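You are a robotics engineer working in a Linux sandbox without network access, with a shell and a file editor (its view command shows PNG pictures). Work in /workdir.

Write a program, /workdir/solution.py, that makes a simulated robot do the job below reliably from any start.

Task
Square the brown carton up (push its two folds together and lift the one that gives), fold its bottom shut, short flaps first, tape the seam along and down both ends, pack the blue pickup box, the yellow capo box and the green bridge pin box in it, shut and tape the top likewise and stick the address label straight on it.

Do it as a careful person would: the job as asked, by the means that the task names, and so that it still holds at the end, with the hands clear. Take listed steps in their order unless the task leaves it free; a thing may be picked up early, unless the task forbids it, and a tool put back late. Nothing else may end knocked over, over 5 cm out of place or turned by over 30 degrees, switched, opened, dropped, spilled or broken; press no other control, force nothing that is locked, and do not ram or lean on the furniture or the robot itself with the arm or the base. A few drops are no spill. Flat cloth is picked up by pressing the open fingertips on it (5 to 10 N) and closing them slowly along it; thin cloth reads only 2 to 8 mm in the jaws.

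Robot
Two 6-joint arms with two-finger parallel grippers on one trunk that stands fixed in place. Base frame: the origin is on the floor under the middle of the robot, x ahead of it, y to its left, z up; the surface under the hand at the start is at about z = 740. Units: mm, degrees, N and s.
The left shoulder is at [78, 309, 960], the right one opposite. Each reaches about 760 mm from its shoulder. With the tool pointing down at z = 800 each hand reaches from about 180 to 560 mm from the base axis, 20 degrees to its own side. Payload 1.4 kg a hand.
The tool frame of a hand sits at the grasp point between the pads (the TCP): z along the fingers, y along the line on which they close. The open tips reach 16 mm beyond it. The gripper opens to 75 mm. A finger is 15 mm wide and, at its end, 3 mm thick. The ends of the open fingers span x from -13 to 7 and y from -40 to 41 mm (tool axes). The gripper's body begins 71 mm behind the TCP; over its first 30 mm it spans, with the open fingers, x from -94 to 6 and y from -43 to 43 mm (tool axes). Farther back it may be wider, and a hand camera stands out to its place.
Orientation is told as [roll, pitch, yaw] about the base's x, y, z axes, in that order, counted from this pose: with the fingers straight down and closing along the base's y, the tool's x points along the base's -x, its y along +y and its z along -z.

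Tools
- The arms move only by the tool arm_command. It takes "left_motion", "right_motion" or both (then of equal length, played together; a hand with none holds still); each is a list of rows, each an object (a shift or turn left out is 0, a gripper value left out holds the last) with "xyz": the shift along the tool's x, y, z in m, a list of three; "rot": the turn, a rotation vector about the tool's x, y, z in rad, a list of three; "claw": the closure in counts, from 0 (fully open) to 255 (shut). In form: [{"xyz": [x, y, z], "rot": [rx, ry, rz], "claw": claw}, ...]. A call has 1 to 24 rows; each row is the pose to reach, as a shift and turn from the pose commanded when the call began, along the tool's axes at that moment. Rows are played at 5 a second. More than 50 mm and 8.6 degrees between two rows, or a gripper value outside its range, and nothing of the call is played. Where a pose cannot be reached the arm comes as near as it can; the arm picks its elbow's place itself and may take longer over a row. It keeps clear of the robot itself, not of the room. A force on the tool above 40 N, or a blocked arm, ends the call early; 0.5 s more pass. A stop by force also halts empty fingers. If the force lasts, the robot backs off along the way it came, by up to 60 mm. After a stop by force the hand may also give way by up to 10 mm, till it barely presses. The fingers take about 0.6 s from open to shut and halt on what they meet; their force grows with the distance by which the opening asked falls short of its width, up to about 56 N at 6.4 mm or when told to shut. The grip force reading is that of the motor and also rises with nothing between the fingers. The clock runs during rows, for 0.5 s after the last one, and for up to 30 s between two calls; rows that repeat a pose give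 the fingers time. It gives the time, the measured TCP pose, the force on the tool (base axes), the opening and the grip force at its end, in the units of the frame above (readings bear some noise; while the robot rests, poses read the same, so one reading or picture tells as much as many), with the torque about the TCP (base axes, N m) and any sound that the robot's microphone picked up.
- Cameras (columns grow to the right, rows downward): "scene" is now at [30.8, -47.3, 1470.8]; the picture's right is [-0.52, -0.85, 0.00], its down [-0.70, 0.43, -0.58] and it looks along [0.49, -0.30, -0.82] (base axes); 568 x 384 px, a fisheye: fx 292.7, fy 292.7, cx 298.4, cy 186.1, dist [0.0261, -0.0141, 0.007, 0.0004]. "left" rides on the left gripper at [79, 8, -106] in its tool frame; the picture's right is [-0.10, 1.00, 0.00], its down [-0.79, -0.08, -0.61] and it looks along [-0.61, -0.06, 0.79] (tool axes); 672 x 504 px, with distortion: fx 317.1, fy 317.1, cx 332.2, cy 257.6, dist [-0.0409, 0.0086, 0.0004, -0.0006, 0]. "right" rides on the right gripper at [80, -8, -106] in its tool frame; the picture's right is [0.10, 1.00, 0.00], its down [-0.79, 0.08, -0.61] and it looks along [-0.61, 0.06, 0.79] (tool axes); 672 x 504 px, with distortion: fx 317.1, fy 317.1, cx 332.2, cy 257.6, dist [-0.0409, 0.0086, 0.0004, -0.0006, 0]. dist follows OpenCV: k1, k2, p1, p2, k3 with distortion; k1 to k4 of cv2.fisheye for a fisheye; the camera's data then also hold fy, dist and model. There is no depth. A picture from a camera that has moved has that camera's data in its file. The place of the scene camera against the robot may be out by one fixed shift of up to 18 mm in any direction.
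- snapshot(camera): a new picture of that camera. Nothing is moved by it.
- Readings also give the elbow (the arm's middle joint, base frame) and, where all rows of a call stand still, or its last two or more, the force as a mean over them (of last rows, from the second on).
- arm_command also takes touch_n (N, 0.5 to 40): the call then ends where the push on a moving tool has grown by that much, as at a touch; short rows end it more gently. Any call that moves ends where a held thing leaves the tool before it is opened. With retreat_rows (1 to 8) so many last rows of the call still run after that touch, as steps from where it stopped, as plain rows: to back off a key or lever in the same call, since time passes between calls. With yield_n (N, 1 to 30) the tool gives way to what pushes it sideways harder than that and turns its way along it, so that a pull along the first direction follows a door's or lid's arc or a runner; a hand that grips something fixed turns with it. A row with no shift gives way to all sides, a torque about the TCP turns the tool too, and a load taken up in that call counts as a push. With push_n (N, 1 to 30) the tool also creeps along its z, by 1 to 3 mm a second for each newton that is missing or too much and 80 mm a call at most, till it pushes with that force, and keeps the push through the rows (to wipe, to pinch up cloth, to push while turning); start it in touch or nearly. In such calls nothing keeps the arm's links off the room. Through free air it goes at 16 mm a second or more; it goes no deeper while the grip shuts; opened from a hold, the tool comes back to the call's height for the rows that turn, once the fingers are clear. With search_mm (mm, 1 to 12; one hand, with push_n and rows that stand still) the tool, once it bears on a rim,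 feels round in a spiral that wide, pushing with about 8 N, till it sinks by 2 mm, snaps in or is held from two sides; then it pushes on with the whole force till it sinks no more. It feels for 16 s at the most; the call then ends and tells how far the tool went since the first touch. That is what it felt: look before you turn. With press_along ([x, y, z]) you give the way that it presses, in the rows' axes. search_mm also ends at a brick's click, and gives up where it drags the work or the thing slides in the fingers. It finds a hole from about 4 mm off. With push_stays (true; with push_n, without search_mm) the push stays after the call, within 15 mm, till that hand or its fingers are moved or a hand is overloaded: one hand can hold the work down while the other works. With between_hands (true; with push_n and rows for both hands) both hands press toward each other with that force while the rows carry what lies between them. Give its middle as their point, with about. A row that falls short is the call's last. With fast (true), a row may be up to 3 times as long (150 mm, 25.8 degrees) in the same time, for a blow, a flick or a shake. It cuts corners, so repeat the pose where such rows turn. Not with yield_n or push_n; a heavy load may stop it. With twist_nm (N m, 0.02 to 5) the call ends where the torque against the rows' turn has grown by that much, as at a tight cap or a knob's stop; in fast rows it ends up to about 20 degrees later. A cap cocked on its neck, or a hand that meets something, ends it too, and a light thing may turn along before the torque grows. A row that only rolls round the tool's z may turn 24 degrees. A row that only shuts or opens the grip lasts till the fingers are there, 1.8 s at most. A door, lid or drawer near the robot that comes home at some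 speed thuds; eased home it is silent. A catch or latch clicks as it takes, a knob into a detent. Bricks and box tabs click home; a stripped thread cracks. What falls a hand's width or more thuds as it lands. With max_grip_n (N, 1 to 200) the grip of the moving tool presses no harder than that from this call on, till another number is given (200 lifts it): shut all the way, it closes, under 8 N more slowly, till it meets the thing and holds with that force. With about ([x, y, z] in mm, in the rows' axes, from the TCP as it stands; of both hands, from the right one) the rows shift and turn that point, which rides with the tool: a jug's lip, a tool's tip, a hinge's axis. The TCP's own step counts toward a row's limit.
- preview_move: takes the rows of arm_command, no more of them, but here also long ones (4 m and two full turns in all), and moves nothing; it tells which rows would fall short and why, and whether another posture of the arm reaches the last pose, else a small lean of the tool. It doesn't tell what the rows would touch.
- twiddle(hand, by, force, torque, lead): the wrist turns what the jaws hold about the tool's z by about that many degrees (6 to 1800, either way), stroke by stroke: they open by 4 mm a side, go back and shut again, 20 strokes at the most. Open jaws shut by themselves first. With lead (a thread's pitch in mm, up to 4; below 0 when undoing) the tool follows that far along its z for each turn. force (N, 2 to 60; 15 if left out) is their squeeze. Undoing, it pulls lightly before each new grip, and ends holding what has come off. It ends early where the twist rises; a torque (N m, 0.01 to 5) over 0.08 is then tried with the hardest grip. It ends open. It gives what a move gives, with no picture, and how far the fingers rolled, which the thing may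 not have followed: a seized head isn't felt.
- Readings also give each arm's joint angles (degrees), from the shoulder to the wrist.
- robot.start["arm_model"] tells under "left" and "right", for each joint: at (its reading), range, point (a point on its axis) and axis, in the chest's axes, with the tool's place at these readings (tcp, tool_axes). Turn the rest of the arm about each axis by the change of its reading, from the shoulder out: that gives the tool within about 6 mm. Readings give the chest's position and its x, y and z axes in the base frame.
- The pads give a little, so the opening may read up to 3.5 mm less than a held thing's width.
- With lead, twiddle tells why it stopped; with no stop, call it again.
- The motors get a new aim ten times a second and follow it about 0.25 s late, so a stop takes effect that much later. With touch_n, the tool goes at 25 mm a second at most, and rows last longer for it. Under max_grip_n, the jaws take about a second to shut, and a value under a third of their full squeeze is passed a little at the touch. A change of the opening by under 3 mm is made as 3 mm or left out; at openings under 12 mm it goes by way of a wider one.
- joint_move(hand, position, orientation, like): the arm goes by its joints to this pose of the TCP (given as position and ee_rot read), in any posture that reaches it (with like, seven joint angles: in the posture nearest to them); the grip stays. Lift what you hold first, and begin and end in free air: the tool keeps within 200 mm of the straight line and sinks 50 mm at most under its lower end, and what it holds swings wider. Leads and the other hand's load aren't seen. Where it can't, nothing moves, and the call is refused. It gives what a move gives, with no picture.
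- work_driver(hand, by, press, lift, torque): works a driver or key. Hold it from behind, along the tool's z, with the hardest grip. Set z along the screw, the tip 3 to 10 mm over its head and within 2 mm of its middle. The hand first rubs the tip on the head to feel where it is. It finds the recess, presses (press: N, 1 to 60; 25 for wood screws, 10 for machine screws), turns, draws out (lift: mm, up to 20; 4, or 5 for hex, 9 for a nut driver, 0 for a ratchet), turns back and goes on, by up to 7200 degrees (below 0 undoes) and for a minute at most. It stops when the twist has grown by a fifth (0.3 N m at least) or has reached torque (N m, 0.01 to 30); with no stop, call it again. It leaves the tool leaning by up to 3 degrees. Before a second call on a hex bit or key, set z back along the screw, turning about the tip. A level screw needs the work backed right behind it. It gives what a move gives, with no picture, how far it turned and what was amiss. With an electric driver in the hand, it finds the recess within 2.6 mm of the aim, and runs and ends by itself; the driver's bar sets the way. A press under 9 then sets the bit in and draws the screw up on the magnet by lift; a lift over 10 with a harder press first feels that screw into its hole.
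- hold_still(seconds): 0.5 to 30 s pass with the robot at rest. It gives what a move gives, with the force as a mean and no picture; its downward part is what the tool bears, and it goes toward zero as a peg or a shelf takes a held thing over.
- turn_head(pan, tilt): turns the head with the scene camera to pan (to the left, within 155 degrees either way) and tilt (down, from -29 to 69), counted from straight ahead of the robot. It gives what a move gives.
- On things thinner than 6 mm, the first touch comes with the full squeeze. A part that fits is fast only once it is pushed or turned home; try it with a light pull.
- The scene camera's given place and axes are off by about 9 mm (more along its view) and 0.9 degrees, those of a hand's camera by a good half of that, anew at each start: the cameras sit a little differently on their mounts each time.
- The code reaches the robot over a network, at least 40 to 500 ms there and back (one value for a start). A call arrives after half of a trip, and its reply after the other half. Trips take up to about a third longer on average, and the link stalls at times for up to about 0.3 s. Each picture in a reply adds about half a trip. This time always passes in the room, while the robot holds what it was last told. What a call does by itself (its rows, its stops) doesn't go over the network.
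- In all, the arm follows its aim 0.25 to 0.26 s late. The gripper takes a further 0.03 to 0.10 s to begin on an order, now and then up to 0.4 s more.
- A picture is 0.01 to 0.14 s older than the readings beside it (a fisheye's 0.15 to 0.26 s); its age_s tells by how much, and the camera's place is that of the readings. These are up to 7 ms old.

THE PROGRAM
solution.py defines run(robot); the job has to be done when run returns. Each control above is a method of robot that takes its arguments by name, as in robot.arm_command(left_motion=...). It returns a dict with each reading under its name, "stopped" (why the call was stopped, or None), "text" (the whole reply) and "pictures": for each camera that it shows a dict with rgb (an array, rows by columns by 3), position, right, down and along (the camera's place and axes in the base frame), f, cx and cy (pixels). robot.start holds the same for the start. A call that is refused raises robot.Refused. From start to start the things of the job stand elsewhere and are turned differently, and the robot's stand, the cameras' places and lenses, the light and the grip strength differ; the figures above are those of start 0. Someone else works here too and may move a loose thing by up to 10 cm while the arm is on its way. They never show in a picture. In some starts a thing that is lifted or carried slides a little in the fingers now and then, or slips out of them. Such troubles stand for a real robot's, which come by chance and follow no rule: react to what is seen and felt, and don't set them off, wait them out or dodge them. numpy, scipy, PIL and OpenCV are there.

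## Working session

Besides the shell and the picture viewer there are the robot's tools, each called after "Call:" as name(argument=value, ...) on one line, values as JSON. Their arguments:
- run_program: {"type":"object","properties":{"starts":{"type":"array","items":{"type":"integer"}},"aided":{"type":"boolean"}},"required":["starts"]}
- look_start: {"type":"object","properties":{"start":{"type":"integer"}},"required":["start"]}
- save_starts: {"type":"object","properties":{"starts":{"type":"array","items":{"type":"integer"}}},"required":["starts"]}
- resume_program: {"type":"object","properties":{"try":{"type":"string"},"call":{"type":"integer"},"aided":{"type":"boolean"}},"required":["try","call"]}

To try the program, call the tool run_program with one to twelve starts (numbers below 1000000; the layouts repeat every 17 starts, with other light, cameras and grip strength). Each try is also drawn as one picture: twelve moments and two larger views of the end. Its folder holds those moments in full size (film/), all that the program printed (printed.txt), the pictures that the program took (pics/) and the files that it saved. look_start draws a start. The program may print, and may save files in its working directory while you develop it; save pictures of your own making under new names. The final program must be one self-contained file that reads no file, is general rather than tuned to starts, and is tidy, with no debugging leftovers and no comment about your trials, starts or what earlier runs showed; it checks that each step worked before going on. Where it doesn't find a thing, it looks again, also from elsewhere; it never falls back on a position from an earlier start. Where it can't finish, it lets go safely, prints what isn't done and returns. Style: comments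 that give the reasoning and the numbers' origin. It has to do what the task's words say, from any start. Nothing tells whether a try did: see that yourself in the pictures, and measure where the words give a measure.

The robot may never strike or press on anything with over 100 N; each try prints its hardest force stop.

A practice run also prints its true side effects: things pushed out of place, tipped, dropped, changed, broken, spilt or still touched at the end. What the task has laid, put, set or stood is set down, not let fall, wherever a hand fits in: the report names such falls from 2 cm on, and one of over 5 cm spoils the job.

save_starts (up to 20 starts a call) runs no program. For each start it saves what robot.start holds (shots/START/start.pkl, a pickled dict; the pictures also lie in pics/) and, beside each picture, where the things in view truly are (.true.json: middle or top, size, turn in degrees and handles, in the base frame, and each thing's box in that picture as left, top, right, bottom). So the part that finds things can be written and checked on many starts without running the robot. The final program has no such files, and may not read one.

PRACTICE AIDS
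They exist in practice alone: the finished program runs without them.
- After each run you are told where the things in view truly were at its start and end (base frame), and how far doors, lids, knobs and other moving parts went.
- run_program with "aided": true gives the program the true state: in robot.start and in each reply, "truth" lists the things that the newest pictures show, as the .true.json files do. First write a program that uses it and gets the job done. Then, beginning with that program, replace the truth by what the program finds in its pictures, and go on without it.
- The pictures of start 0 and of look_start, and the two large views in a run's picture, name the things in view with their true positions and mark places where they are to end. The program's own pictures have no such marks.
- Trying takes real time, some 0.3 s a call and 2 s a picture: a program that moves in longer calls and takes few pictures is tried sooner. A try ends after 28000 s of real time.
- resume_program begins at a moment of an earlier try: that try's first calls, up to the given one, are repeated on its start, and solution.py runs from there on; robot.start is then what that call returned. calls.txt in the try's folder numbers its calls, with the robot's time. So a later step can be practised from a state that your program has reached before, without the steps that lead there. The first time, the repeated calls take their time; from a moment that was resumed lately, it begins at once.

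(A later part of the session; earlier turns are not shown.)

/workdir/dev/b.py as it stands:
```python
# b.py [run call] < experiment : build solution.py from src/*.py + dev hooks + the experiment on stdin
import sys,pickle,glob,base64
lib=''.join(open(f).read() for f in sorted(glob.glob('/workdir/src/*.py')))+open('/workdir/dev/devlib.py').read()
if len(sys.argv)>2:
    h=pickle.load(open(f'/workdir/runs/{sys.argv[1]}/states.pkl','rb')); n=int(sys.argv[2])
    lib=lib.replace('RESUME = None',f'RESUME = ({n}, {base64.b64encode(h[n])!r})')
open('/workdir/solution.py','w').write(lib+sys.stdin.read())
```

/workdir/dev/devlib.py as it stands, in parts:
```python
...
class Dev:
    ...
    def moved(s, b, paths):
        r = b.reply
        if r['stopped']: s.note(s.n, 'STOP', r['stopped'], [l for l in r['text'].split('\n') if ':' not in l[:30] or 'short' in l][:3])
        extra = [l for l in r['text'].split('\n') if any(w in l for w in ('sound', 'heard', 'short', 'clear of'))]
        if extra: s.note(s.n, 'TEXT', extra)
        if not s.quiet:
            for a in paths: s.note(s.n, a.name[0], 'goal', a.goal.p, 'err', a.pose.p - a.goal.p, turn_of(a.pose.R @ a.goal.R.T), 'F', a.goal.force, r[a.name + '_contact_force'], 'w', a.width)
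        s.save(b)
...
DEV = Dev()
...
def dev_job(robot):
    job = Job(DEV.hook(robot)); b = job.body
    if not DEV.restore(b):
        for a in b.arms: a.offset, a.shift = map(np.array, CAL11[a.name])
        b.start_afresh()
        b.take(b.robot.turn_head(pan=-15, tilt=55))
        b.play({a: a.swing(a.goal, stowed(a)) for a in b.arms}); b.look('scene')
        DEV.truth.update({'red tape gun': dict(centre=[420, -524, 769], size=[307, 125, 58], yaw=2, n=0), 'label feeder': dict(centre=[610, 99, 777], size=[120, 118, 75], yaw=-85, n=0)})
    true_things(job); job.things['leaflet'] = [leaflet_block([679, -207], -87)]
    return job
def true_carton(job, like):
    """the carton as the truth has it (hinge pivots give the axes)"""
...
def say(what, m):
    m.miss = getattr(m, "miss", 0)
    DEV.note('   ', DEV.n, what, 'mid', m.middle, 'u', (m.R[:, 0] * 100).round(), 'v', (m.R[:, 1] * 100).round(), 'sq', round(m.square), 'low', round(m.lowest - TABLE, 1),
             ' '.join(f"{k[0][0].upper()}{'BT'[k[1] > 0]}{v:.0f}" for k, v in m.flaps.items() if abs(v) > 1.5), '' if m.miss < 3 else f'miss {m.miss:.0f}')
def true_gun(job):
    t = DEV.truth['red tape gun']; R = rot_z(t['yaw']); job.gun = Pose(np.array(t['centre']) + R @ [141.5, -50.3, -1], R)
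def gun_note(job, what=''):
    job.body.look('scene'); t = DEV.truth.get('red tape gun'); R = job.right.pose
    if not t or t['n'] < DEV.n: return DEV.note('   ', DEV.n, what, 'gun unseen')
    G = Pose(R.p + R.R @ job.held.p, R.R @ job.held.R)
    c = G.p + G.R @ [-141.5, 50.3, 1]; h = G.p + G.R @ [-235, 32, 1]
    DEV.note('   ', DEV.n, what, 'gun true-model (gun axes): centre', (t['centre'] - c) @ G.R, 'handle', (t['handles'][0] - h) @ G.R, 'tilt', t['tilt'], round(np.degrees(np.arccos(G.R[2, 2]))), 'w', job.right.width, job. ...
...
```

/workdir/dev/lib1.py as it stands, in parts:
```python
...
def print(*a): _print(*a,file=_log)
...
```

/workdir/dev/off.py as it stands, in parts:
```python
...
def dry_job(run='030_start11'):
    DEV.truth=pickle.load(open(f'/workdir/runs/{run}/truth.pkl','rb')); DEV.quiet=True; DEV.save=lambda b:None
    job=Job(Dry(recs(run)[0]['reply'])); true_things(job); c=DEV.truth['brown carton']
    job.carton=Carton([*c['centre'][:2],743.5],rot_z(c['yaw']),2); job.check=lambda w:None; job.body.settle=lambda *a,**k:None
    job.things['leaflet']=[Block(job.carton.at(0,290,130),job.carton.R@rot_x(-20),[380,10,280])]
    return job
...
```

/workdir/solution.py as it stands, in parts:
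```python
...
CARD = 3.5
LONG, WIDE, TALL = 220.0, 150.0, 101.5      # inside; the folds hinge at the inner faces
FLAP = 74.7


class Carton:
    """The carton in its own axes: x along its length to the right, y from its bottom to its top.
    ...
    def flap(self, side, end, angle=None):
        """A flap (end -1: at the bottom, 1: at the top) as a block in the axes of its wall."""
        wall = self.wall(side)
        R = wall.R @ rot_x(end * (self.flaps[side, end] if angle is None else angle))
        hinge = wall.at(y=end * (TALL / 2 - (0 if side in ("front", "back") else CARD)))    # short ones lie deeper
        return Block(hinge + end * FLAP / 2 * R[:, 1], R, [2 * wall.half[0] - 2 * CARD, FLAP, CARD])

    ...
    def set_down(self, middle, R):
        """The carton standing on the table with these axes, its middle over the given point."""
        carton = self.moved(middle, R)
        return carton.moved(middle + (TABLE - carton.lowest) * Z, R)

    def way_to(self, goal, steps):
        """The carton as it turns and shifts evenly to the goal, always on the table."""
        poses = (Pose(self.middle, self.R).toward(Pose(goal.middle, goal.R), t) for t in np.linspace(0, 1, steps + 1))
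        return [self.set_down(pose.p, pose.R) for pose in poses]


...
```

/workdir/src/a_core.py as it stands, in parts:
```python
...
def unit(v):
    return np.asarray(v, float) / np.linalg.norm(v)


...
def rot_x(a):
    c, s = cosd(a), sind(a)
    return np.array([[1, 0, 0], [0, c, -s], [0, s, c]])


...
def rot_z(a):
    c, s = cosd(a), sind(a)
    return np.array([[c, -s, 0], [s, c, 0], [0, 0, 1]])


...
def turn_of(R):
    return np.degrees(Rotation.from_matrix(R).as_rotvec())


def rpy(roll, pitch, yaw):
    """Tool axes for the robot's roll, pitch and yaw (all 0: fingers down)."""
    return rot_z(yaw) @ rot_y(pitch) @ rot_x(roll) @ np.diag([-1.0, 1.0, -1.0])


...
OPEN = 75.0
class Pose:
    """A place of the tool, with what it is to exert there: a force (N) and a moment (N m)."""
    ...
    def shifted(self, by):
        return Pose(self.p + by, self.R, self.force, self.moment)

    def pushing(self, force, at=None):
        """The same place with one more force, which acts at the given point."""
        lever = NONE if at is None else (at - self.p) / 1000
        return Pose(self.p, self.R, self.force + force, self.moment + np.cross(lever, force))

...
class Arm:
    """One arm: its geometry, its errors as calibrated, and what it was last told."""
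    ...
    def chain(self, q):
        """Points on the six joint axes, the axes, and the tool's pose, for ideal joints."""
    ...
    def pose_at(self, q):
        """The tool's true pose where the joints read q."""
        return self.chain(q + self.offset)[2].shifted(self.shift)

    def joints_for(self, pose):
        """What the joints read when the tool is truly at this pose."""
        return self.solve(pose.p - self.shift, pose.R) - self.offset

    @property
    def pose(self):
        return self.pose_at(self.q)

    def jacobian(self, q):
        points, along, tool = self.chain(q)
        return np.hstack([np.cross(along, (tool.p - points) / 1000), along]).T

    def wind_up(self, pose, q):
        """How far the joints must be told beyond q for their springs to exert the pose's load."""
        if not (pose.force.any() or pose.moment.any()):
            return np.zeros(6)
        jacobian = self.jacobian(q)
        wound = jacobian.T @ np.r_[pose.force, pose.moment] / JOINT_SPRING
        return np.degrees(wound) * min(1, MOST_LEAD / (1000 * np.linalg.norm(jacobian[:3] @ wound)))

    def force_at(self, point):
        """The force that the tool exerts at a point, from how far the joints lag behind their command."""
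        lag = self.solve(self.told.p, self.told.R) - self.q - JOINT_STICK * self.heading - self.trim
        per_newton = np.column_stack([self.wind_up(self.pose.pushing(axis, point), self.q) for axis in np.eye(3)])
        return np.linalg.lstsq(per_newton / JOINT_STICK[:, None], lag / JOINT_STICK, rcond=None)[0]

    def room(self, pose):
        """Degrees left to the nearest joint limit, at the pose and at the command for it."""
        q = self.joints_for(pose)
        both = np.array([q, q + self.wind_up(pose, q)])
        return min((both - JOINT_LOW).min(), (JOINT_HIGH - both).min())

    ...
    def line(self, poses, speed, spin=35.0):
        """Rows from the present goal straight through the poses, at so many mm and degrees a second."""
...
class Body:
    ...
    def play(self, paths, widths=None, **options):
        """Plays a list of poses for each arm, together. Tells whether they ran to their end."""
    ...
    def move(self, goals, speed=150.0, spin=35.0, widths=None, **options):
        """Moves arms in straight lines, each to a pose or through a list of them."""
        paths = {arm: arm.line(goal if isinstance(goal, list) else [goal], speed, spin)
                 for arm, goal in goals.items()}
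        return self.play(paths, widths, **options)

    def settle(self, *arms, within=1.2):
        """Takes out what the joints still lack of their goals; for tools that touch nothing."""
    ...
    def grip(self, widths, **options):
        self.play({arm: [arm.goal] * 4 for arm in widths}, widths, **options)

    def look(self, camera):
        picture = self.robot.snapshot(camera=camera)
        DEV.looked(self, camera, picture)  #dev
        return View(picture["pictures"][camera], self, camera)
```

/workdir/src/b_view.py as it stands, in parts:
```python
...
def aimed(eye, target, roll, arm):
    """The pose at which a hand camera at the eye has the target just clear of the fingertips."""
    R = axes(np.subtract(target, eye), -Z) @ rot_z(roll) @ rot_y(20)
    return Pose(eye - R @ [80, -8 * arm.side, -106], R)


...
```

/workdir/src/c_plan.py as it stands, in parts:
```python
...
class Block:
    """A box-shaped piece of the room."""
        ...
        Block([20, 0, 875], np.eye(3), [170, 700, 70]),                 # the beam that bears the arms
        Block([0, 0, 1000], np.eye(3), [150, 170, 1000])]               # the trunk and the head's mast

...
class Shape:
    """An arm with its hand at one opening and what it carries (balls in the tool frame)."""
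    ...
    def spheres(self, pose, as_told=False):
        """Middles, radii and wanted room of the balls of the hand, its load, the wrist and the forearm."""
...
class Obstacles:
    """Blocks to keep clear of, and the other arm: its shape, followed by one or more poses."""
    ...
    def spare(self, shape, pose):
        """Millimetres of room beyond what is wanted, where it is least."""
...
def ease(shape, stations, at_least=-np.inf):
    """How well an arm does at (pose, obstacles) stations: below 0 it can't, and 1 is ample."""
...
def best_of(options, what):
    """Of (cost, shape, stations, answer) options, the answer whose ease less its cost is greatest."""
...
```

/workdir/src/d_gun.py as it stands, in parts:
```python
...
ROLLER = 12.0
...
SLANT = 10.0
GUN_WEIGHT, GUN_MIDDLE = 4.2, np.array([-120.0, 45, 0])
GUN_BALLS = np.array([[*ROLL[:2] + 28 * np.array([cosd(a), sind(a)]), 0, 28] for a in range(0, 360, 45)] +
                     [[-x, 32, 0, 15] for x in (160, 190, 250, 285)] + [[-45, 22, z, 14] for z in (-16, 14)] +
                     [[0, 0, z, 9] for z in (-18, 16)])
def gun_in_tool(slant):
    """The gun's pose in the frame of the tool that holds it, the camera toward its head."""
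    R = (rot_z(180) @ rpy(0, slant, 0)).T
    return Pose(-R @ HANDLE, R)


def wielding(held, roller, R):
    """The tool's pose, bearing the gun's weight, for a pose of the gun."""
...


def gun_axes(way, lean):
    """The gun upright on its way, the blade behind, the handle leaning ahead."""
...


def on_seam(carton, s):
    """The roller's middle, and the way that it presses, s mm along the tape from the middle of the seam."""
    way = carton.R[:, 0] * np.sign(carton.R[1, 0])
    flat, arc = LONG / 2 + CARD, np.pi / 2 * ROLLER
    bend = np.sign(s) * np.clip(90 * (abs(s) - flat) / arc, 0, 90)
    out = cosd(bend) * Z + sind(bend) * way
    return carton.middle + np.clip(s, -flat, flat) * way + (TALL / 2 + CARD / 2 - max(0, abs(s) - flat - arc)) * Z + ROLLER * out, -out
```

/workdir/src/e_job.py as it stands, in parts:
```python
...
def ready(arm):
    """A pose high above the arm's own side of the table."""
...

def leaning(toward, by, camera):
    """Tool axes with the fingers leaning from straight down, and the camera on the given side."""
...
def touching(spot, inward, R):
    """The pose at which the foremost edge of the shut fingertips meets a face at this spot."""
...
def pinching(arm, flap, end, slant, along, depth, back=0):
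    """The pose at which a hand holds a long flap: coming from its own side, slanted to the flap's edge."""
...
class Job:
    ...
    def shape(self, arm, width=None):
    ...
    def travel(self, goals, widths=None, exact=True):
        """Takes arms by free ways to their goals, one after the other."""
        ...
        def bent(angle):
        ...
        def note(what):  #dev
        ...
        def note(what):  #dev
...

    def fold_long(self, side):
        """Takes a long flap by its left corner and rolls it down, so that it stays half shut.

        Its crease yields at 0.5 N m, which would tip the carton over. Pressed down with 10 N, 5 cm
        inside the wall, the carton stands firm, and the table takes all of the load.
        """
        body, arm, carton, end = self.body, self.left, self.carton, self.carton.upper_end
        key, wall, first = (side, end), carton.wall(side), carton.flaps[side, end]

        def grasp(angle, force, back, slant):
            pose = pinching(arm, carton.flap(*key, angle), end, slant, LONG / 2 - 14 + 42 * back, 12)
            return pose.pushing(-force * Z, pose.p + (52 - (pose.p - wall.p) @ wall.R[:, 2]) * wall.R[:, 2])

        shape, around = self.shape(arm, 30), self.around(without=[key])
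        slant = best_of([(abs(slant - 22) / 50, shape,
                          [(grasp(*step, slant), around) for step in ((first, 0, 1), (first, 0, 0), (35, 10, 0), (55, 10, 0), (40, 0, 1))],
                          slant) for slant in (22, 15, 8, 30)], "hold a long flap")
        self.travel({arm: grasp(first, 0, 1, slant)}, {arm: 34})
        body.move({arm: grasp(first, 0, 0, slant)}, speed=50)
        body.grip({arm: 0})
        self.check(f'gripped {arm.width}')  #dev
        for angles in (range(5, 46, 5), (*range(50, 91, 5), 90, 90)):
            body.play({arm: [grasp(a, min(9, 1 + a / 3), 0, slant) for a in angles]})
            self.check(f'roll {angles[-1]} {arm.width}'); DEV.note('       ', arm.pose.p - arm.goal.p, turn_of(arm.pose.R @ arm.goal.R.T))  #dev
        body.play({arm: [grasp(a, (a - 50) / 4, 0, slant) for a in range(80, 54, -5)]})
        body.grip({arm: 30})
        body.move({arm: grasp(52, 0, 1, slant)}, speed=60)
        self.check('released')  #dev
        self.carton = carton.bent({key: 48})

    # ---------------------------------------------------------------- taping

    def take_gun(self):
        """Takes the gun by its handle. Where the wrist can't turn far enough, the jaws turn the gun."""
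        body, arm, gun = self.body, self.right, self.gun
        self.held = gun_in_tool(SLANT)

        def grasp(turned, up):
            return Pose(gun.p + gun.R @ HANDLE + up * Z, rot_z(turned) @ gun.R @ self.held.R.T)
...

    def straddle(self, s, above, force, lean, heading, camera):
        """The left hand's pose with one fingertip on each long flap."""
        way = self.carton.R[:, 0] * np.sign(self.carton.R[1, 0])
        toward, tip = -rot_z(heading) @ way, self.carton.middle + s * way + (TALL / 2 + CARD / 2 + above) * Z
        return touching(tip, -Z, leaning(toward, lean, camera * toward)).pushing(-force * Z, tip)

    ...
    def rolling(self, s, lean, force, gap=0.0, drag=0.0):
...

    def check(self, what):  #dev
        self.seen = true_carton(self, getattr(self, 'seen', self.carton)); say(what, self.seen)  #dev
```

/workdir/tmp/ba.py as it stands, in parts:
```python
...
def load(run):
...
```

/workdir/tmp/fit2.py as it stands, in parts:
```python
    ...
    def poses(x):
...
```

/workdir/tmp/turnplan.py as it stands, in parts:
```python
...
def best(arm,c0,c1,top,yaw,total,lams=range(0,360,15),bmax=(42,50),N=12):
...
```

```bash
cd /workdir; cat > tmp/pv.py <<'E'
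from off import *
import collections,re
out=pickle.load(open('/workdir/runs/075_start11/prev.pkl','rb'))
print(collections.Counter(re.sub(r'[\d.]+','#',t)[:260] for q,s,t in out).most_common(6))
R=Arm('right'); shape=Shape(R,22); obs=Obstacles([])
rows=[]
for q,s,t in out:
    P=R.pose_at(q); pts,rad,want=shape.spheres(P)
    o=abs((pts-obs.p[:,None])@obs.R)-obs.half[:,None]
    gap=np.linalg.norm(np.maximum(o,0),axis=2)+np.minimum(o.max(2),0)-rad
    m=re.search(r"row 3[^)]*?body[^)]*?short by ([\d.]+)",t)
    rows.append((round(gap[1].min()),round(gap[2].min()),'body' in t,gap[1].argmin()-len(shape.balls),gap[2].argmin()-len(shape.balls),pts[gap[2].argmin()].round(),m and m[1]))
for r in sorted(rows,key=lambda r:min(r[:2]))[::5]: print(*r)
E
dev/py tmp/pv.py
```

```text
[('every row is in reach', 238), ("right hand would fall short: row # (row #: the arm would meet the robot's body; short by # mm and # degrees; no clear posture reaches the last pose from here; it does with the tool turned by [#, #, -#] degrees about the base axes)", 12), ("right hand would fall short: row # (row #: the arm would meet the robot's body; short by # mm and # degrees; no clear posture reaches the last pose from here; it does with the tool turned by [-#, #, -#] degrees about the base axes)", 4), ("right hand would fall short: row #, # (row #: the arm would meet the robot's body; short by # mm and # degrees; no clear posture reaches the last pose from here; it does with the tool turned by [#, #, #] degrees about the base axes)", 2), ("right hand would fall short: row #, # (row #: the arm would meet the robot's body; short by # mm and # degrees; no clear posture reaches the last pose from here; it does with the tool turned by [#, #, -#] degrees about the base axes)", 2), ("right hand would fall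 short: row #, # (row #: the arm would meet the robot's body; short by # mm and # degrees; no clear posture reaches the last pose from here; it does with the tool turned by [-#, #, -#] degrees about the base axes)", 1)]
2 -33 False 3 10 [  77.  -38. 1159.] None
62 -31 False -1 9 [  79.  -82. 1179.] None
95 -29 False -1 3 [  86.  -19. 1057.] None
117 -27 False -1 4 [  84.  -61. 1139.] None
87 -26 False 0 3 [  83.  -96. 1046.] None
27 -25 False -1 4 [  86.  -74. 1019.] None
56 -24 False -1 0 [  87.  -84. 1036.] None
24 -22 False 0 9 [  88.  -81. 1156.] None
60 -22 False -1 4 [  88.  -91. 1087.] None
6 -20 False 3 5 [  92. -102. 1152.] None
102 -19 False -7 2 [  85. -101. 1127.] None
-12 -18 False 3 5 [  99.  -95. 1144.] None
25 -17 False 0 8 [  93.  -86. 1120.] None
78 -16 False 0 7 [  94.  -81. 1113.] None
-11 -15 False 0 5 [  88. -111. 1161.] None
113 -14 False -7 2 [  90. -104. 1141.] None
44 -13 False -1 -13 [  76.  -55. 1028.] None
38 -12 False 3 5 [ 104.  -99. 1148.] None
41 -11 False 3 3 [  95. -105.  991.] None
33 -11 False 3 3 [  96. -105.  983.] None
53 -10 False -1 -6 [  90. -103. 1042.] None
120 -9 False 3 4 [  98. -100. 1094.] None
6 -8 False 3 3 [107. -65. 956.] None
34 -7 False 3 10 [ 101.  -95. 1194.] None
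70 -5 False 0 3 [ 110.  -92. 1025.] None
63 -5 False -1 3 [ 101. -109. 1078.] None
29 -4 False 3 5 [ 113.  -98. 1144.] None
47 -3 False 0 8 [ 107.  -88. 1125.] None
23 -2 False 3 10 [ 108.  -72. 1180.] None
67 -2 False 3 7 [ 107.  -93. 1098.] None
40 -1 False 3 5 [ 105. -116. 1162.] None
73 -1 False -1 7 [ 109.  -87. 1127.] None
117 0 False -1 2 [  98. -116. 1174.] None
45 1 False -1 2 [  67. -124. 1113.] None
75 2 False -1 9 [ 110.  -97. 1189.] None
45 3 False 3 3 [ 116. -100.  994.] None
7 3 True 3 5 [ 122.  -65. 1101.] 84.0
12 4 True 3 5 [ 123.  -92. 1136.] 23.0
50 4 False -1 4 [ 113.  -98. 1035.] None
50 5 False 3 5 [ 112. -118. 1163.] None
74 5 False -1 7 [ 115.  -86. 1134.] None
149 6 False -1 7 [ 112. -104. 1176.] None
117 7 False -1 4 [ 118.  -82. 1148.] None
94 8 False -1 9 [ 118.  -91. 1193.] None
66 8 False 3 3 [ 123.  -80. 1015.] None
29 9 False 3 5 [ 104. -130. 1173.] None
21 10 False 3 5 [ 118. -117. 1161.] None
53 11 False 0 7 [ 119.  -95. 1099.] None
33 12 False 3 5 [ 130.  -95. 1136.] None
75 13 False 3 5 [ 128. -106. 1148.] None
73 13 False -1 2 [ 114. -118. 1116.] None
29 14 False 3 5 [ 114. -128. 1170.] None
```

```bash
cd /workdir; cat > tmp/pv.py <<'E'
from off import *
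import collections,re
out=pickle.load(open('/workdir/runs/075_start11/prev.pkl','rb'))
R=Arm('right'); shape=Shape(R,22); obs=Obstacles([])
rows=[]
for q,s,t in out:
    P=R.pose_at(q); pts,rad,want=shape.spheres(P)
    o=abs((pts-obs.p[:,None])@obs.R)-obs.half[:,None]
    gap=np.linalg.norm(np.maximum(o,0),axis=2)+np.minimum(o.max(2),0)-rad
    m=re.search(r"row 3: the arm would meet the robot's body; short by ([\d.]+)",t)
    J=R.chain(q)[0]
    own=np.linalg.norm((pts-R.base)[:len(shape.balls)],axis=1)-rad[:len(shape.balls)]
    rows.append((round(gap[1].min()),round(gap[2].min()),m and m[1],gap[1].argmin()-len(shape.balls),pts[gap[1].argmin()].round(),q.round(),J[4].round()))
for r in sorted(rows,key=lambda r:r[0]):
    if r[2] or r[0]<22: print(*r)
E
dev/py tmp/pv.py; ls start0/pics
```

```text
-29 -21 None 3 [116.  35. 894.] [ 81.  52. 115. -79. 172. -93.] [128. 108. 896.]
-23 -10 None 3 [122. -28. 909.] [ 77.  44. 132. -80. 161. -69.] [138.  43. 901.]
-22 -26 None 0 [115.  98. 919.] [ 82.  44. 120. -66. 169. -79.] [115.  98. 919.]
-20 -16 None 3 [125.  45. 900.] [ 79.  52. 112. -70. 173. -87.] [139. 117. 894.]
-17 -18 68.0 3 [128.  91. 915.] [  80.   55.   99.  -76.  169. -112.] [140. 163. 929.]
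-13 -10 91.0 3 [132.  11. 904.] [ 77.  48. 122. -81. 171. -92.] [149.  83. 905.]
-12 -18 None 3 [124.  37. 930.] [  79.   46.  116.  -79.  168. -105.] [138. 109. 940.]
-11 -15 None 0 [117.  83. 932.] [ 82.  40. 124. -68. 157. -61.] [117.  83. 932.]
-10 -1 None 3 [135.  -7. 873.] [ 76.  54. 124. -79. 172. -80.] [153.  64. 861.]
-10 -30 None 0 [ 84. -35. 936.] [ 85.  25. 154. -74. 161. -59.] [ 84. -35. 936.]
-9 -15 None 3 [122.  23. 937.] [ 79.  43. 120. -60. 168. -58.] [135.  94. 920.]
-8 -32 None -1 [ 117. -187.  914.] [102.  -6. 169. -55. 158. -44.] [  20. -114.  980.]
-7 -10 70.0 3 [138.  54. 910.] [ 78.  52. 110. -73. 163. -79.] [153. 126. 911.]
-4 -22 None 3 [ 95.  24. 946.] [ 84.  41. 121. -75. 166. -95.] [103.  98. 950.]
-4 -3 84.0 3 [141.   2. 903.] [ 75.  48. 123. -78. 167. -87.] [160.  73. 898.]
-4 -13 None 3 [119.  22. 943.] [ 80.  41. 121. -76. 155. -96.] [133.  95. 948.]
-3 8 None 3 [122. -92. 943.] [ 73.  31. 149. -78. 155. -65.] [143. -22. 929.]
-3 8 None 3 [138. -39. 926.] [ 73.  39. 135. -77. 148. -70.] [159.  32. 918.]
-2 -14 None 3 [124.  31. 943.] [ 79.  43. 118. -76. 162. -91.] [137. 103. 951.]
-2 -1 81.0 3 [143.   1. 902.] [ 75.  48. 123. -78. 163. -87.] [163.  73. 898.]
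-1 -11 None 0 [118.  12. 942.] [ 79.  28. 142. -62. 167. -48.] [118.  12. 942.]
0 5 None 3 [145.  -1. 871.] [ 74.  55. 122. -80. 164. -82.] [165.  70. 863.]
0 -26 None 0 [103. 128. 946.] [ 84.  43. 112. -56. 167. -69.] [103. 128. 946.]
2 -33 None 3 [ 83.  50. 952.] [ 86.  43. 114. -69. 171. -93.] [ 88. 124. 955.]
2 -3 61.0 3 [147.  45. 908.] [ 76.  51. 111. -70. 161. -86.] [165. 117. 904.]
4 -3 67.0 3 [149.  55. 905.] [ 76.  53. 108. -74. 163. -81.] [167. 127. 907.]
5 9 None 3 [149. -25. 919.] [ 72.  42. 130. -80. 148. -69.] [172.  45. 916.]
6 -20 None 3 [117.  52. 954.] [ 81.  43. 112. -60. 167. -64.] [129. 125. 947.]
6 -8 None 3 [107. -65. 956.] [ 79.  29. 144. -78. 153. -80.] [122.   7. 951.]
6 5 86.0 7 [146.  58. 898.] [ 77.  74.  93. -79. 170. -99.] [168. 150. 813.]
7 -10 None 0 [119.  13. 951.] [ 79.  25. 141. -57. 164. -52.] [119.  13. 951.]
7 -3 None 3 [117. -24. 955.] [ 78.  34. 133. -72. 164. -65.] [132.  49. 949.]
7 3 84.0 3 [152.  48. 877.] [ 75.  58. 108. -76. 171. -94.] [171. 119. 877.]
10 -22 None 0 [106.  95. 956.] [ 83.  37. 122. -62. 166. -62.] [106.  95. 956.]
10 -13 None 0 [118.  32. 954.] [ 80.  29. 137. -65. 169. -74.] [118.  32. 954.]
11 -15 None 0 [141. 132. 940.] [ 79.  43. 108. -37. 172. -43.] [141. 132. 940.]
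12 4 23.0 3 [157.  21. 913.] [ 73.  48. 118. -76. 155. -91.] [178.  91. 913.]
12 -17 None 0 [139. 138. 944.] [ 80.  44. 107. -41. 169. -46.] [139. 138. 944.]
12 11 89.0 3 [157.  19. 871.] [ 73.  57. 116. -79. 157. -83.] [178.  89. 866.]
12 -8 None 3 [107. -69. 962.] [ 79.  27. 144. -83. 140. -85.] [121.   4. 964.]
13 7 81.0 3 [158.  49. 875.] [  74.   58.  108.  -81.  160. -101.] [178. 120. 882.]
13 13 85.0 7 [153.  37. 906.] [ 75.  70. 102. -84. 160. -97.] [176. 120. 819.]
14 7 None 3 [155.   3. 931.] [ 73.  43. 123. -65. 158. -67.] [177.  73. 918.]
14 0 None 3 [151.  27. 939.] [ 74.  44. 117. -75. 169. -98.] [170.  98. 944.]
15 -8 None 0 [131.  83. 954.] [ 80.  35. 123. -52. 171. -60.] [131.  83. 954.]
15 10 None 3 [137.  -7. 955.] [ 75.  36. 127. -69. 163. -75.] [156.  64. 949.]
15 15 None 3 [139. -28. 953.] [ 74.  34. 132. -69. 169. -73.] [160.  43. 943.]
16 12 None 3 [140. -12. 954.] [ 75.  36. 128. -78. 162. -97.] [159.  60. 959.]
16 9 74.0 3 [161.  35. 885.] [ 73.  55. 112. -81. 159. -96.] [182. 105. 890.]
17 -1 None 3 [159.  64. 931.] [ 75.  50. 106. -56. 165. -62.] [178. 135. 918.]
17 -4 None 3 [111. -92. 966.] [ 76.  23. 150. -79. 153. -68.] [128. -20. 961.]
17 3 None 3 [158.  31. 930.] [ 74.  46. 115. -71. 156. -74.] [179. 102. 930.]
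18 -18 None 0 [110.  34. 963.] [ 82.  29. 138. -73. 151. -64.] [110.  34. 963.]
18 -25 None 3 [112.  73. 968.] [ 82.  44. 106. -62. 172. -94.] [123. 146. 970.]
19 -16 None 0 [ 95. -92. 965.] [ 80.  12. 167. -82. 137. -58.] [ 95. -92. 965.]
20 0 None 3 [126. -12. 966.] [ 77.  33. 129. -74. 169. -93.] [142.  60. 968.]
20 13 62.0 3 [165.  20. 892.] [ 72.  53. 116. -81. 163. -94.] [188.  90. 895.]
21 10 None 3 [156.   4. 943.] [ 72.  41. 123. -60. 167. -56.] [178.  73. 926.]
22 11 63.0 3 [167.  49. 888.] [ 73.  56. 108. -75. 165. -91.] [189. 119. 890.]
000_left.json
000_left.png
000_right.json
000_right.png
000_scene.json
000_scene.png
```

```bash
cd /workdir; cat > tmp/pv.py <<'E'
from off import *
import collections,re
out=pickle.load(open('/workdir/runs/075_start11/prev.pkl','rb'))
R=Arm('right'); shape=Shape(R,22); n=len(shape.balls)
ok=[];bad=[]
for q,s,t in out:
    P=R.pose_at(q); pts,rad,want=shape.spheres(P)
    if 'every row' in t: ok.append(np.c_[pts,rad])
    else: bad.append((q.round(),re.findall(r'row (\d): ([a-z \']{22}).*?by ([\d.]+)',t),pts[n-1].round()))
for b in bad: print(*b)
ok=np.vstack(ok)
for z0,z1 in ((800,870),(870,910),(910,950),(950,1000),(1000,1300)):
    m=(ok[:,2]>z0)&(ok[:,2]<z1)&(abs(ok[:,1])<120); k=(ok[m,0]-ok[m,3]).argmin(); print(z0,z1,ok[m][k])
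E
dev/py tmp/pv.py
```

```text
[ 77.  44. 132. -80. 161. -69.] [('2', 'the arm would meet the', '22.0')] [199. -75. 866.]
[ 74.  55. 122. -80. 164. -82.] [('2', 'the arm would meet the', '12.0')] [214. -58. 857.]
[ 76.  54. 124. -79. 172. -80.] [('2', 'the arm would meet the', '27.0')] [189. -69. 858.]
[116. -39. 168. -15. 170. -38.] [('1', 'the arm would meet the', '8.0')] [  97. -232.  961.]
[  80.   55.   99.  -76.  169. -112.] [('3', 'the arm would meet the', '68.0')] [191.  37. 955.]
[ 73.  48. 118. -76. 155. -91.] [('3', 'the arm would meet the', '23.0')] [245. -29. 915.]
[ 77.  48. 122. -81. 171. -92.] [('3', 'the arm would meet the', '91.0')] [189. -48. 908.]
[ 79.  52. 112. -70. 173. -87.] [('2', 'the arm would meet the', '7.0')] [181. -13. 897.]
[ 75.  48. 123. -78. 167. -87.] [('3', 'the arm would meet the', '84.0')] [206. -56. 898.]
[ 76.  51. 111. -70. 161. -86.] [('3', 'the arm would meet the', '61.0')] [226.  -7. 902.]
[ 72.  53. 116. -81. 163. -94.] [('3', 'the arm would meet the', '62.0')] [236. -39. 899.]
[ 76.  53. 108. -74. 163. -81.] [('3', 'the arm would meet the', '67.0')] [224.   4. 883.]
[  74.   58.  108.  -81.  160. -101.] [('3', 'the arm would meet the', '81.0')] [238.  -3. 897.]
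[ 73.  57. 116. -79. 157. -83.] [('3', 'the arm would meet the', '89.0')] [241. -32. 857.]
[ 75.  58. 108. -76. 171. -94.] [('3', 'the arm would meet the', '84.0')] [208. -13. 886.]
[ 81.  52. 115. -79. 172. -93.] [('2', 'the arm would meet the', '28.0')] [175. -21. 900.]
[ 75.  48. 123. -78. 163. -87.] [('3', 'the arm would meet the', '81.0')] [216. -54. 898.]
[ 73.  56. 108. -75. 165. -91.] [('3', 'the arm would meet the', '63.0')] [235. -10. 890.]
[ 77.  74.  93. -79. 170. -99.] [('3', 'the arm would meet the', '86.0')] [209.  20. 828.]
[ 75.  70. 102. -84. 160. -97.] [('3', 'the arm would meet the', '85.0')] [237.  -3. 830.]
[ 78.  52. 110. -73. 163. -79.] [('3', 'the arm would meet the', '70.0')] [214.   5. 885.]
[ 73.  55. 112. -81. 159. -96.] [('3', 'the arm would meet the', '74.0')] [242. -19. 897.]
800 870 [220.9  55.2 869.7   0. ]
870 910 [114.  -83.3 904.6   0. ]
910 950 [ 83.7 -34.6 936.2  36. ]
950 1000 [  20.1 -114.4  979.6   36. ]
1000 1300 [  13.8 -115.6 1070.1   38. ]
```

```bash
cd /workdir; python - <<'E'
s=open('src/c_plan.py').read()
s=s.replace("Block([0, 0, 1000], np.eye(3), [150, 170, 1000])]               # the trunk and the head's mast","Block([0, 0, 1000], np.eye(3), [90, 150, 1000])]                # the head's mast")
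open('src/c_plan.py','w').write(s)
E
cat > tmp/st.py <<'E'
from off import *
import time
job=dry_job(); L,R=job.left,job.right
job.things={}
job.held=gun_in_tool(SLANT); job.load[R]=np.column_stack([job.held.p + GUN_BALLS[:, :3] @ job.held.R.T, GUN_BALLS[:, 3]]); R.width=22
shape=job.shape(L,0); room=Obstacles([])
def scan(gp):
    carton=job.carton; way = carton.R[:, 0] * np.sign(carton.R[1, 0]); radial = unit((carton.middle - L.base) * [1, 1, 0])
    def pressing(above, force, s, w, lean, heading, roll):
        tip, toward = carton.middle + s * way + w*np.cross(way,Z)+ (TALL / 2 + CARD / 2 + above) * Z, rot_z(heading) @ radial
        return touching(tip, -Z, leaning(toward, lean, -toward) @ rot_z(roll)).pushing(-force * Z, tip)
    around=job.around(other=(job.shape(R),*gp)); best=(-9,None)
    for how in itertools.product((50,85),(30,58),(46,60,75),(-60,-40,-20),(-90,-45,0,45)):
        e=ease(shape,[(pressing(0,12,*how),around)],best[0])
        if e>best[0]: best=(e,how)
        if e>=1: break
    return best
def told(p): q=R.joints_for(p); return R.pose_at(q+R.wind_up(p,q))
z=int(sys.argv[1])
for yaw in (-68,-62,-56,-50,-44):
  print('z',z,'yaw',yaw)
  for y in (-150,-190,-230,-270):
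    o=[]
    for x in (340,370,400,430,460,490):
      c=Carton([0,0,0],rot_z(yaw)@rot_x(-90),90).moved(np.r_[x,y,z],rot_z(yaw)@rot_x(-90)); job.carton=c.bent({k:90 for k in c.flaps})
      gp=[job.rolling(s,49,5.5) for s in (137,185)]
      r=min(R.room(p) for p in gp); sp=min(room.spare(job.shape(R),f(p)) for p in gp for f in (told,lambda p:p))
      e,how=scan(gp)
      o.append(f'r{r:3.0f} s{min(sp,9):3.0f} e{e:4.1f}')
    print(y,' | '.join(o),flush=True)
E
(dev/py tmp/st.py 866 > tmp/a.txt &) ; dev/py tmp/st.py 794 > tmp/b.txt; sleep 3; cat tmp/a.txt tmp/b.txt
```

```text
z 866 yaw -68
-150 r 11 s-14 e 0.1 | r 16 s  4 e-1.2 | r 20 s  9 e-3.0 | r 24 s  9 e-3.7 | r 29 s  9 e-4.6 | r 33 s  9 e-4.7
-190 r 12 s-14 e 0.6 | r 17 s  8 e 0.2 | r 22 s  9 e-1.0 | r 27 s  9 e-1.7 | r 31 s  9 e-2.5 | r 35 s  9 e-2.3
-230 r 12 s-15 e 1.0 | r 18 s  8 e 1.0 | r 24 s  9 e 0.2 | r 29 s  9 e 0.2 | r 34 s  9 e-0.2 | r 38 s  9 e-0.8
-270 r 13 s -7 e 1.0 | r 20 s  9 e 1.0 | r 26 s  9 e 0.6 | r 30 s  9 e 0.5 | r 33 s  9 e 0.4 | r 36 s  9 e 0.6
z 866 yaw -62
-150 r 14 s-31 e 1.0 | r 19 s -7 e 1.0 | r 24 s  9 e 0.1 | r 29 s  9 e-0.4 | r 33 s  9 e-0.9 | r 37 s  9 e-1.6
-190 r 14 s-31 e 1.0 | r 20 s -8 e 1.0 | r 25 s  9 e 1.0 | r 31 s  9 e 0.8 | r 36 s  9 e 0.2 | r 40 s  9 e 0.2
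-230 r 14 s-27 e 1.0 | r 21 s  0 e 1.0 | r 27 s  9 e 1.0 | r 30 s  9 e 1.0 | r 33 s  9 e 0.5 | r 36 s  9 e 0.5
-270 r 15 s-27 e 1.0 | r 20 s  5 e 1.0 | r 21 s  9 e 1.0 | r 23 s  9 e 1.0 | r 25 s  9 e 1.0 | r 29 s  9 e 1.0
z 866 yaw -56
-150 r 17 s-47 e 1.0 | r 22 s-22 e 1.0 | r 28 s  1 e 1.0 | r 33 s  9 e 1.0 | r 38 s  9 e 1.0 | r 43 s  9 e 0.8
-190 r 16 s-47 e 1.0 | r 23 s-16 e 1.0 | r 29 s  5 e 1.0 | r 31 s  9 e 1.0 | r 33 s  9 e 1.0 | r 36 s  9 e 1.0
-230 r 16 s-47 e 1.0 | r 22 s-15 e 1.0 | r 22 s  9 e 1.0 | r 23 s  9 e 1.0 | r 25 s  9 e 1.0 | r 28 s  9 e 1.0
-270 r 15 s-37 e 1.0 | r 15 s-10 e 1.0 | r 15 s  9 e 1.0 | r 16 s  9 e 1.0 | r 19 s  9 e 1.0 | r 22 s  9 e 1.0
z 866 yaw -50
-150 r 19 s-63 e 1.0 | r 25 s-31 e 1.0 | r 31 s -8 e 1.0 | r 32 s  9 e 1.0 | r 34 s  9 e 1.0 | r 36 s  9 e 1.0
-190 r 18 s-63 e 1.0 | r 23 s-31 e 1.0 | r 23 s -1 e 1.0 | r 24 s  9 e 1.0 | r 26 s  9 e 1.0 | r 28 s  9 e 1.0
-230 r 17 s-47 e 1.0 | r 16 s-28 e 1.0 | r 16 s  2 e 1.0 | r 17 s  9 e 1.0 | r 19 s  9 e 1.0 | r 21 s  9 e 1.0
-270 r 12 s -8 e 1.0 | r 10 s  3 e 1.0 | r 10 s  9 e 1.0 | r 11 s  9 e 1.0 | r 13 s  9 e 1.0 | r 15 s  9 e 1.0
z 866 yaw -44
-150 r 22 s-76 e 1.0 | r 24 s-44 e 1.0 | r 24 s-13 e 1.0 | r 25 s  9 e 1.0 | r 26 s  9 e 1.0 | r 28 s  9 e 1.0
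-190 r 18 s-52 e 1.0 | r 17 s-42 e 1.0 | r 17 s-11 e 1.0 | r 18 s  9 e 1.0 | r 19 s  9 e 1.0 | r 21 s  9 e 1.0
-230 r 13 s-15 e 1.0 | r 11 s -7 e 1.0 | r 11 s  9 e 1.0 | r 11 s  9 e 1.0 | r 13 s  9 e 1.0 | r 15 s  9 e 1.0
-270 r  9 s-13 e 1.0 | r  7 s  9 e 1.0 | r  7 s  9 e 1.0 | r  7 s  9 e 1.0 | r  8 s  9 e 1.0 | r 10 s  9 e 1.0
z 794 yaw -68
-150 r 11 s-14 e 1.0 | r 16 s  3 e 1.0 | r 20 s  9 e 1.0 | r 24 s  9 e-1.7 | r 29 s  9 e-4.4 | r 33 s  9 e-5.1
-190 r 12 s-14 e 1.0 | r 17 s  8 e 1.0 | r 22 s  9 e 0.9 | r 27 s  9 e-1.7 | r 31 s  9 e-2.4 | r 33 s  9 e-3.2
-230 r 12 s-15 e 1.0 | r 18 s  8 e 1.0 | r 24 s  9 e 0.9 | r 28 s  9 e 0.2 | r 28 s  9 e-0.6 | r 28 s  9 e-0.8
-270 r 13 s -7 e 1.0 | r 18 s  9 e 1.0 | r 20 s  9 e 1.0 | r 23 s  9 e 0.5 | r 24 s  9 e 0.2 | r 24 s  9 e-0.2
z 794 yaw -62
-150 r 14 s-31 e 1.0 | r 19 s -7 e 1.0 | r 24 s  9 e 1.0 | r 29 s  9 e 1.0 | r 32 s  9 e-0.8 | r 32 s  9 e-1.8
-190 r 14 s-31 e 1.0 | r 20 s -8 e 1.0 | r 25 s  9 e 1.0 | r 28 s  9 e 1.0 | r 27 s  9 e 0.4 | r 28 s  9 e 0.2
-230 r 14 s-27 e 1.0 | r 20 s  0 e 1.0 | r 22 s  9 e 1.0 | r 24 s  9 e 1.0 | r 23 s  9 e 1.0 | r 23 s  9 e 0.5
-270 r 11 s-27 e 1.0 | r 11 s  5 e 1.0 | r 13 s  9 e 1.0 | r 15 s  9 e 1.0 | r 18 s  9 e 1.0 | r 19 s  9 e 0.6
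z 794 yaw -56
-150 r 17 s-47 e 1.0 | r 22 s-22 e 1.0 | r 28 s  1 e 1.0 | r 28 s  9 e 1.0 | r 27 s  9 e 1.0 | r 27 s  9 e 1.0
-190 r 16 s-47 e 1.0 | r 22 s-16 e 1.0 | r 23 s  5 e 1.0 | r 24 s  9 e 1.0 | r 23 s  9 e 1.0 | r 23 s  9 e 1.0
-230 r 13 s-47 e 1.0 | r 13 s-15 e 1.0 | r 14 s  9 e 1.0 | r 16 s  9 e 1.0 | r 19 s  9 e 1.0 | r 19 s  9 e 1.0
-270 r  5 s-37 e 1.0 | r  4 s-10 e 1.0 | r  5 s  9 e 1.0 | r  8 s  9 e 1.0 | r 11 s  9 e 1.0 | r 14 s  9 e 1.0
z 794 yaw -50
-150 r 19 s-63 e 1.0 | r 24 s-31 e 1.0 | r 25 s -8 e 1.0 | r 23 s  9 e 1.0 | r 23 s  9 e 1.0 | r 22 s  9 e 1.0
-190 r 15 s-63 e 1.0 | r 15 s-31 e 1.0 | r 15 s -1 e 1.0 | r 17 s  9 e 1.0 | r 19 s  9 e 1.0 | r 18 s  9 e 1.0
-230 r  7 s-46 e 1.0 | r  6 s-28 e 1.0 | r  7 s  2 e 1.0 | r  8 s  9 e 1.0 | r 11 s  9 e 1.0 | r 14 s  9 e 1.0
-270 r -1 s-17 e 1.0 | r -2 s  3 e 1.0 | r -2 s  9 e 1.0 | r  0 s  9 e 1.0 | r  3 s  9 e 1.0 | r  7 s  9 e 1.0
z 794 yaw -44
-150 r 17 s-76 e 1.0 | r 17 s-44 e 1.0 | r 17 s-13 e 1.0 | r 18 s  9 e 1.0 | r 18 s  9 e 1.0 | r 17 s  9 e 1.0
-190 r  9 s-52 e 1.0 | r  8 s-42 e 1.0 | r  8 s-11 e 1.0 | r  9 s  9 e 1.0 | r 11 s  9 e 1.0 | r 14 s  9 e 1.0
-230 r  1 s-23 e 1.0 | r -1 s -7 e 1.0 | r -1 s  9 e 1.0 | r  1 s  9 e 1.0 | r  3 s  9 e 1.0 | r  6 s  9 e 1.0
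-270 r -6 s-23 e 1.0 | r -8 s -6 e 1.0 | r -8 s  9 e 1.0 | r -7 s  9 e 1.0 | r -4 s  9 e 1.0 | r -0 s  9 e 1.0
```

```bash
cd /workdir
python - <<'E'
s=open('src/e_job.py').read()
a=s.index('    def fold_long(self'); b=s.index('    # ---------------------------------------------------------------- taping')
new='''    def fold_long(self, side, goal):
        """Takes a long flap by its left corner, slides the carton to the goal and rolls the flap down.

        The crease yields at 0.5 N m, which would tip the carton over. Pressed down with 8 N, 6 cm
        inside the wall, the carton stands firm, and the table takes all of the load.
        """
        body, arm, first, end = self.body, self.left, self.carton, self.carton.upper_end
        key, upright = (side, end), first.flaps[side, end]

        def grasp(carton, angle, force, back, slant):
            pose, wall = pinching(arm, carton.flap(*key, angle), end, slant, LONG / 2 - 14 + 42 * back, 12), carton.wall(side)
            return pose.pushing(-force * Z, pose.p + (64 - (pose.p - wall.p) @ wall.R[:, 2]) * wall.R[:, 2])

        shape, before, after = self.shape(arm, 30), self.around(without=[key]), self.around(goal, [key])
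        slant = best_of([(abs(slant - 22) / 50, shape,
                          [(grasp(first, upright, 0, back, slant), before) for back in (0, 1)] +
                          [(grasp(goal, *step, slant), after) for step in ((35, 8, 0), (55, 8, 0), (50, 0, 1))],
                          slant) for slant in (22, 15, 8, 30)], "hold a long flap")
        self.travel({arm: grasp(first, upright, 0, 1, slant)}, {arm: 34})
        body.move({arm: grasp(first, upright, 0, 0, slant)}, speed=50)
        body.grip({arm: 0})
        self.check(f'gripped {arm.width}')  #dev
        body.move({arm: [grasp(carton, upright, 0, 0, slant) for carton in first.way_to(goal, 4)]}, speed=40, spin=15)
        self.check(f'moved'); say('   plan', goal)  #dev
        for angles in (range(5, 46, 5), (*range(50, 86, 5), 88, 88, 88)):
            body.play({arm: [grasp(goal, a, min(8, 1 + a / 4), 0, slant) for a in angles]})
            self.check(f'roll {angles[-1]} {arm.width}'); DEV.note('       ', arm.pose.p - arm.goal.p, turn_of(arm.pose.R @ arm.goal.R.T))  #dev
        body.play({arm: [grasp(goal, a, max(0, a - 54) / 4, 0, slant) for a in (*range(80, 54, -5), 52, 52)]})
        body.grip({arm: 30})
        body.move({arm: grasp(goal, 50, 0, 1, slant)}, speed=60)
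        self.check('released')  #dev
        self.carton = goal.bent({key: 45})

'''
s=s[:a]+new+s[b:]
a=s.index('    def straddle(self'); b=s.index('    def check(self')
new='''    def fingertips(self, s, w, above, force, lean, heading, roll):
        """The left hand's pose with its fingertips on the shut face, s mm along the seam and w mm behind it."""
        way = self.carton.way
        toward, tip = -rot_z(heading) @ way, self.carton.middle + s * way + w * np.cross(way, Z) + (FACE + above) * Z
        return touching(tip, -Z, leaning(toward, lean, -toward) @ rot_z(roll)).pushing(-force * Z, tip)

    def hold_shut(self):
        """Presses both long flaps down with the left hand, a fingertip on each; the jaws close as they sink."""
        body, arm, carton = self.body, self.left, self.carton
        shut = carton.bent({(side, carton.upper_end): 90 for side in carton.SIDES})
        shape, around = self.shape(arm, OPEN), self.around(shut)
        lean = best_of([(lean / 100, shape, [(self.fingertips(60, 0, *step, lean, 0, 0), around) for step in ((70, 0), (0, 14))], lean)
                        for lean in (42, 46, 52, 60)], "hold the flaps shut")
        self.travel({arm: self.fingertips(60, 0, 70, 0, lean, 0, 0)}, {arm: OPEN})
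        for above, force, width in ((42, 0, OPEN), (25, 5, 62), (13, 8, 44), (3, 12, 28), (0, 14, 18)):
            body.move({arm: self.fingertips(60, 0, above, force, lean, 0, 0)}, speed=30, widths={arm: width})
        self.check(f'shut'); DEV.note('      ', arm.pose.p - arm.goal.p, arm.force_at(arm.pose.p + 16 * arm.pose.R[:, 2]), arm.width)  #dev
        self.carton = shut

    def rolling(self, s, lean, force, gap=0.0):
        roller, press = on_seam(self.carton, s)
        return wielding(self.held, roller - gap * press, gun_axes(self.carton.way, lean)).pushing(force * press, roller)

    def tape(self):
        """Lays one strip: up the right end, along the seam and down the left end.

        The tape sticks under 4 N or more. On an edge that push would throw the soft arm off its way,
        so the roller goes round the edges just clear of them.
        """
        body, left, right = self.body, self.left, self.right
        top, wall, foot = LONG / 2 + CARD - 6, LONG / 2 + CARD + np.pi / 2 * ROLLER + 6, LONG / 2 + CARD + np.pi / 2 * ROLLER + LEG

        def roll(*steps, speed=30):
            rows = right.line([self.rolling(*step) for step in steps], speed)
            body.play({right: rows, left: [hold.pushing(-0.6 * row.force * [1, 1, 0]) for row in rows]} if hold.force.any() else {right: rows})
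            self.check(f'roll {steps[-1]}'); p = right.pose.p + right.pose.R @ self.held.p; g = right.goal.p + right.goal.R @ self.held.p  #dev
            DEV.note('      roller', (p - self.seen.middle) @ self.seen.R, 'err', (p - g) @ self.seen.R, 'F', (right.force_at(p) - GUN_WEIGHT * Z) @ self.seen.R, 'w', right.width, left.pose.p - left.goal.p)  #dev

        def round_edge(first, last, leans):
            roll((first, leans[0], 0, 0), *[(s, lean, 0, 4) for s, lean in zip(np.linspace(first, last, 5), np.linspace(*leans, 5))])
            body.settle(right)

        def let_go():
            body.move({left: [Pose(left.pose.p, left.goal.R), Pose(left.pose.p + 45 * unit(Z - left.goal.R[:, 2]), left.goal.R)]}, speed=60)

        self.travel({right: self.rolling(-foot, -5, 0, 50)}, exact=False)
        self.hold_shut()
        hold = left.goal
        body.move({right: self.rolling(-foot, -5, 0, 8)}, speed=60)
        body.settle(right)
        roll((-foot, -5, 0), (-foot, -5, 6), speed=15)
        roll((-wall, -5, 6))
        round_edge(-wall, -top, (-5, 0))
        roll((-top, 0, 0), (-top, 0, 7), speed=15)
        roll((0, 5, 7))
        body.look('left')  #dev
        # Half of the strip holds the flaps. The left hand makes room, and comes back behind the gun.
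        let_go()
        last_leg = [self.rolling(s, 49, force) for s, force in ((top, 0), (wall, 6), (foot, 6))]
        shape, around = self.shape(left, 0), self.around(other=(self.shape(right), self.rolling(0, 5, 7), self.rolling(top, 5, 7), *last_leg))
        behind = self.around(other=(self.shape(right), *last_leg))
        how = best_of([(abs(how[0] - 50) / 300 + how[1] / 200 + how[2] / 100 + abs(how[3] + 30) / 300 + abs(how[4]) / 600, shape,
                        [(self.fingertips(*how[:2], above, force, *how[2:]), behind) for above, force in ((0, 13), (30, 0))], how)
                       for how in itertools.product((50, 85, 15), (32, 45, 58), (46, 54, 62, 75), range(-70, -9, 15), range(-90, 46, 45))],
                      "steady the carton")
        self.travel({left: Pose([330, 380, 1080], rpy(0, -30, 10))}, {left: 0}, exact=False)
        hold = left.goal
        roll((top, 35, 7))
        roll((top, 35, 2), (top, 49, 1))
        self.travel({left: self.fingertips(*how[:2], 30, 0, *how[2:])})
        body.move({left: [self.fingertips(*how[:2], 0, force, *how[2:]) for force in (0, 13)]}, speed=25)
        hold = left.goal
        round_edge(top, wall, (49, 49))
        roll((wall, 49, 0), (wall, 49, 6), speed=15)
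        roll((foot, 49, 6))
        roll((foot, 49, 0), (foot, 49, 0, 8))
        let_go()
        self.travel({left: Pose([330, 380, 1080], rpy(0, -30, 10))}, exact=False)
        # Drawn 8 cm from where it sticks, the tape parts at the blade.
        body.move({right: [self.rolling(foot, *step).shifted(up * Z) for *step, up in ((40, 0, 22, 10), (20, 0, 40, 100))]}, speed=60)

'''
s=s[:a]+new+s[b:]
open('src/e_job.py','w').write(s)
s=open('src/d_carton.py').read()
s=s.replace("FLAP = 74.7\n","FLAP = 74.7\nFACE = (TALL + CARD) / 2    # from the middle to a shut end\nLEG = 55.0                  # the tape runs so far down the ends; the leaflet shows about 50 mm\n")
s=s.replace('''    @property
    def near_side(self):''','''    @property
    def way(self):
        """The direction of the seams, to the left."""
        return self.R[:, 0] * np.sign(self.R[1, 0])

    @property
    def near_side(self):''')
open('src/d_carton.py','w').write(s)
s=open('src/d_gun.py').read()
s=s.replace("way = carton.R[:, 0] * np.sign(carton.R[1, 0])\n","way = carton.way\n").replace("(TALL / 2 + CARD / 2 - max","(FACE - max")
open('src/d_gun.py','w').write(s)
E
sed -i 's/leaflet_block(\[679, -207\], -87)/leaflet_block([677, -207], -87)/' dev/devlib.py
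cat > tmp/e76.py <<'E'
def run(robot):
    job = dev_job(robot); DEV.quiet=True; b=job.body; L,R=b.arms
    job.carton = true_carton(job, Carton([338,-193,866],rot_z(-77)@rot_x(-90),88).bent({('right',-1):78,('left',-1):86})); true_gun(job)
    say('start',job.carton)
    job.travel({R:ready(R)},exact=False)
    goal=job.carton.set_down(np.array([425,-212,866.]),rot_z(-58)@rot_x(-90))
    job.fold_long('back',goal); job.fold_long('front',job.carton)
    job.travel({L:ready(L)},exact=False)
    job.take_gun(); gun_note(job)
    job.tape(); job.check('cut')
    job.travel({R:Pose([380,-420,1050],R.goal.R)},exact=False); job.check('away')
    job.travel({L:aimed([250,40,1000],job.carton.middle+50*Z,0,L)},exact=False); b.look('left')
E
python dev/dry.py 066_start11 161 < tmp/e76.py | cut -c1-250
```

```text
route right 0.0 11 [13 13] 
choose hold a long flap 1.0 0.86  
route left 0.0 30 [13 13] 
choose hold a long flap 1.0 0.86  
route left 0.0 9 [13 13] 
route left 0.0 19 [13 13] 
dry turned 18
route right 0.0 20 [13 13] 
  room [('right', 4)]
  room [('right', 4)]
  room [('right', 4)]
  room [('right', 4)]
  room [('right', 4)]
route right 0.0 28 [13 13] 
choose hold the flaps shut 1.0 0.58  
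route left 0.0 22 [13 13] 
choose steady the carton 1.0 -0.02 [50, 58, 62, -40, -45] 
route left 0.0 19 [13 13] 
route left 0.0 17 [13.  8.] 
route left 0.0 16 [13 13] 
route right 0.0 13 [13 13] 
route left 0.0 16 [13 13] 
dry ok 111.0 s
```

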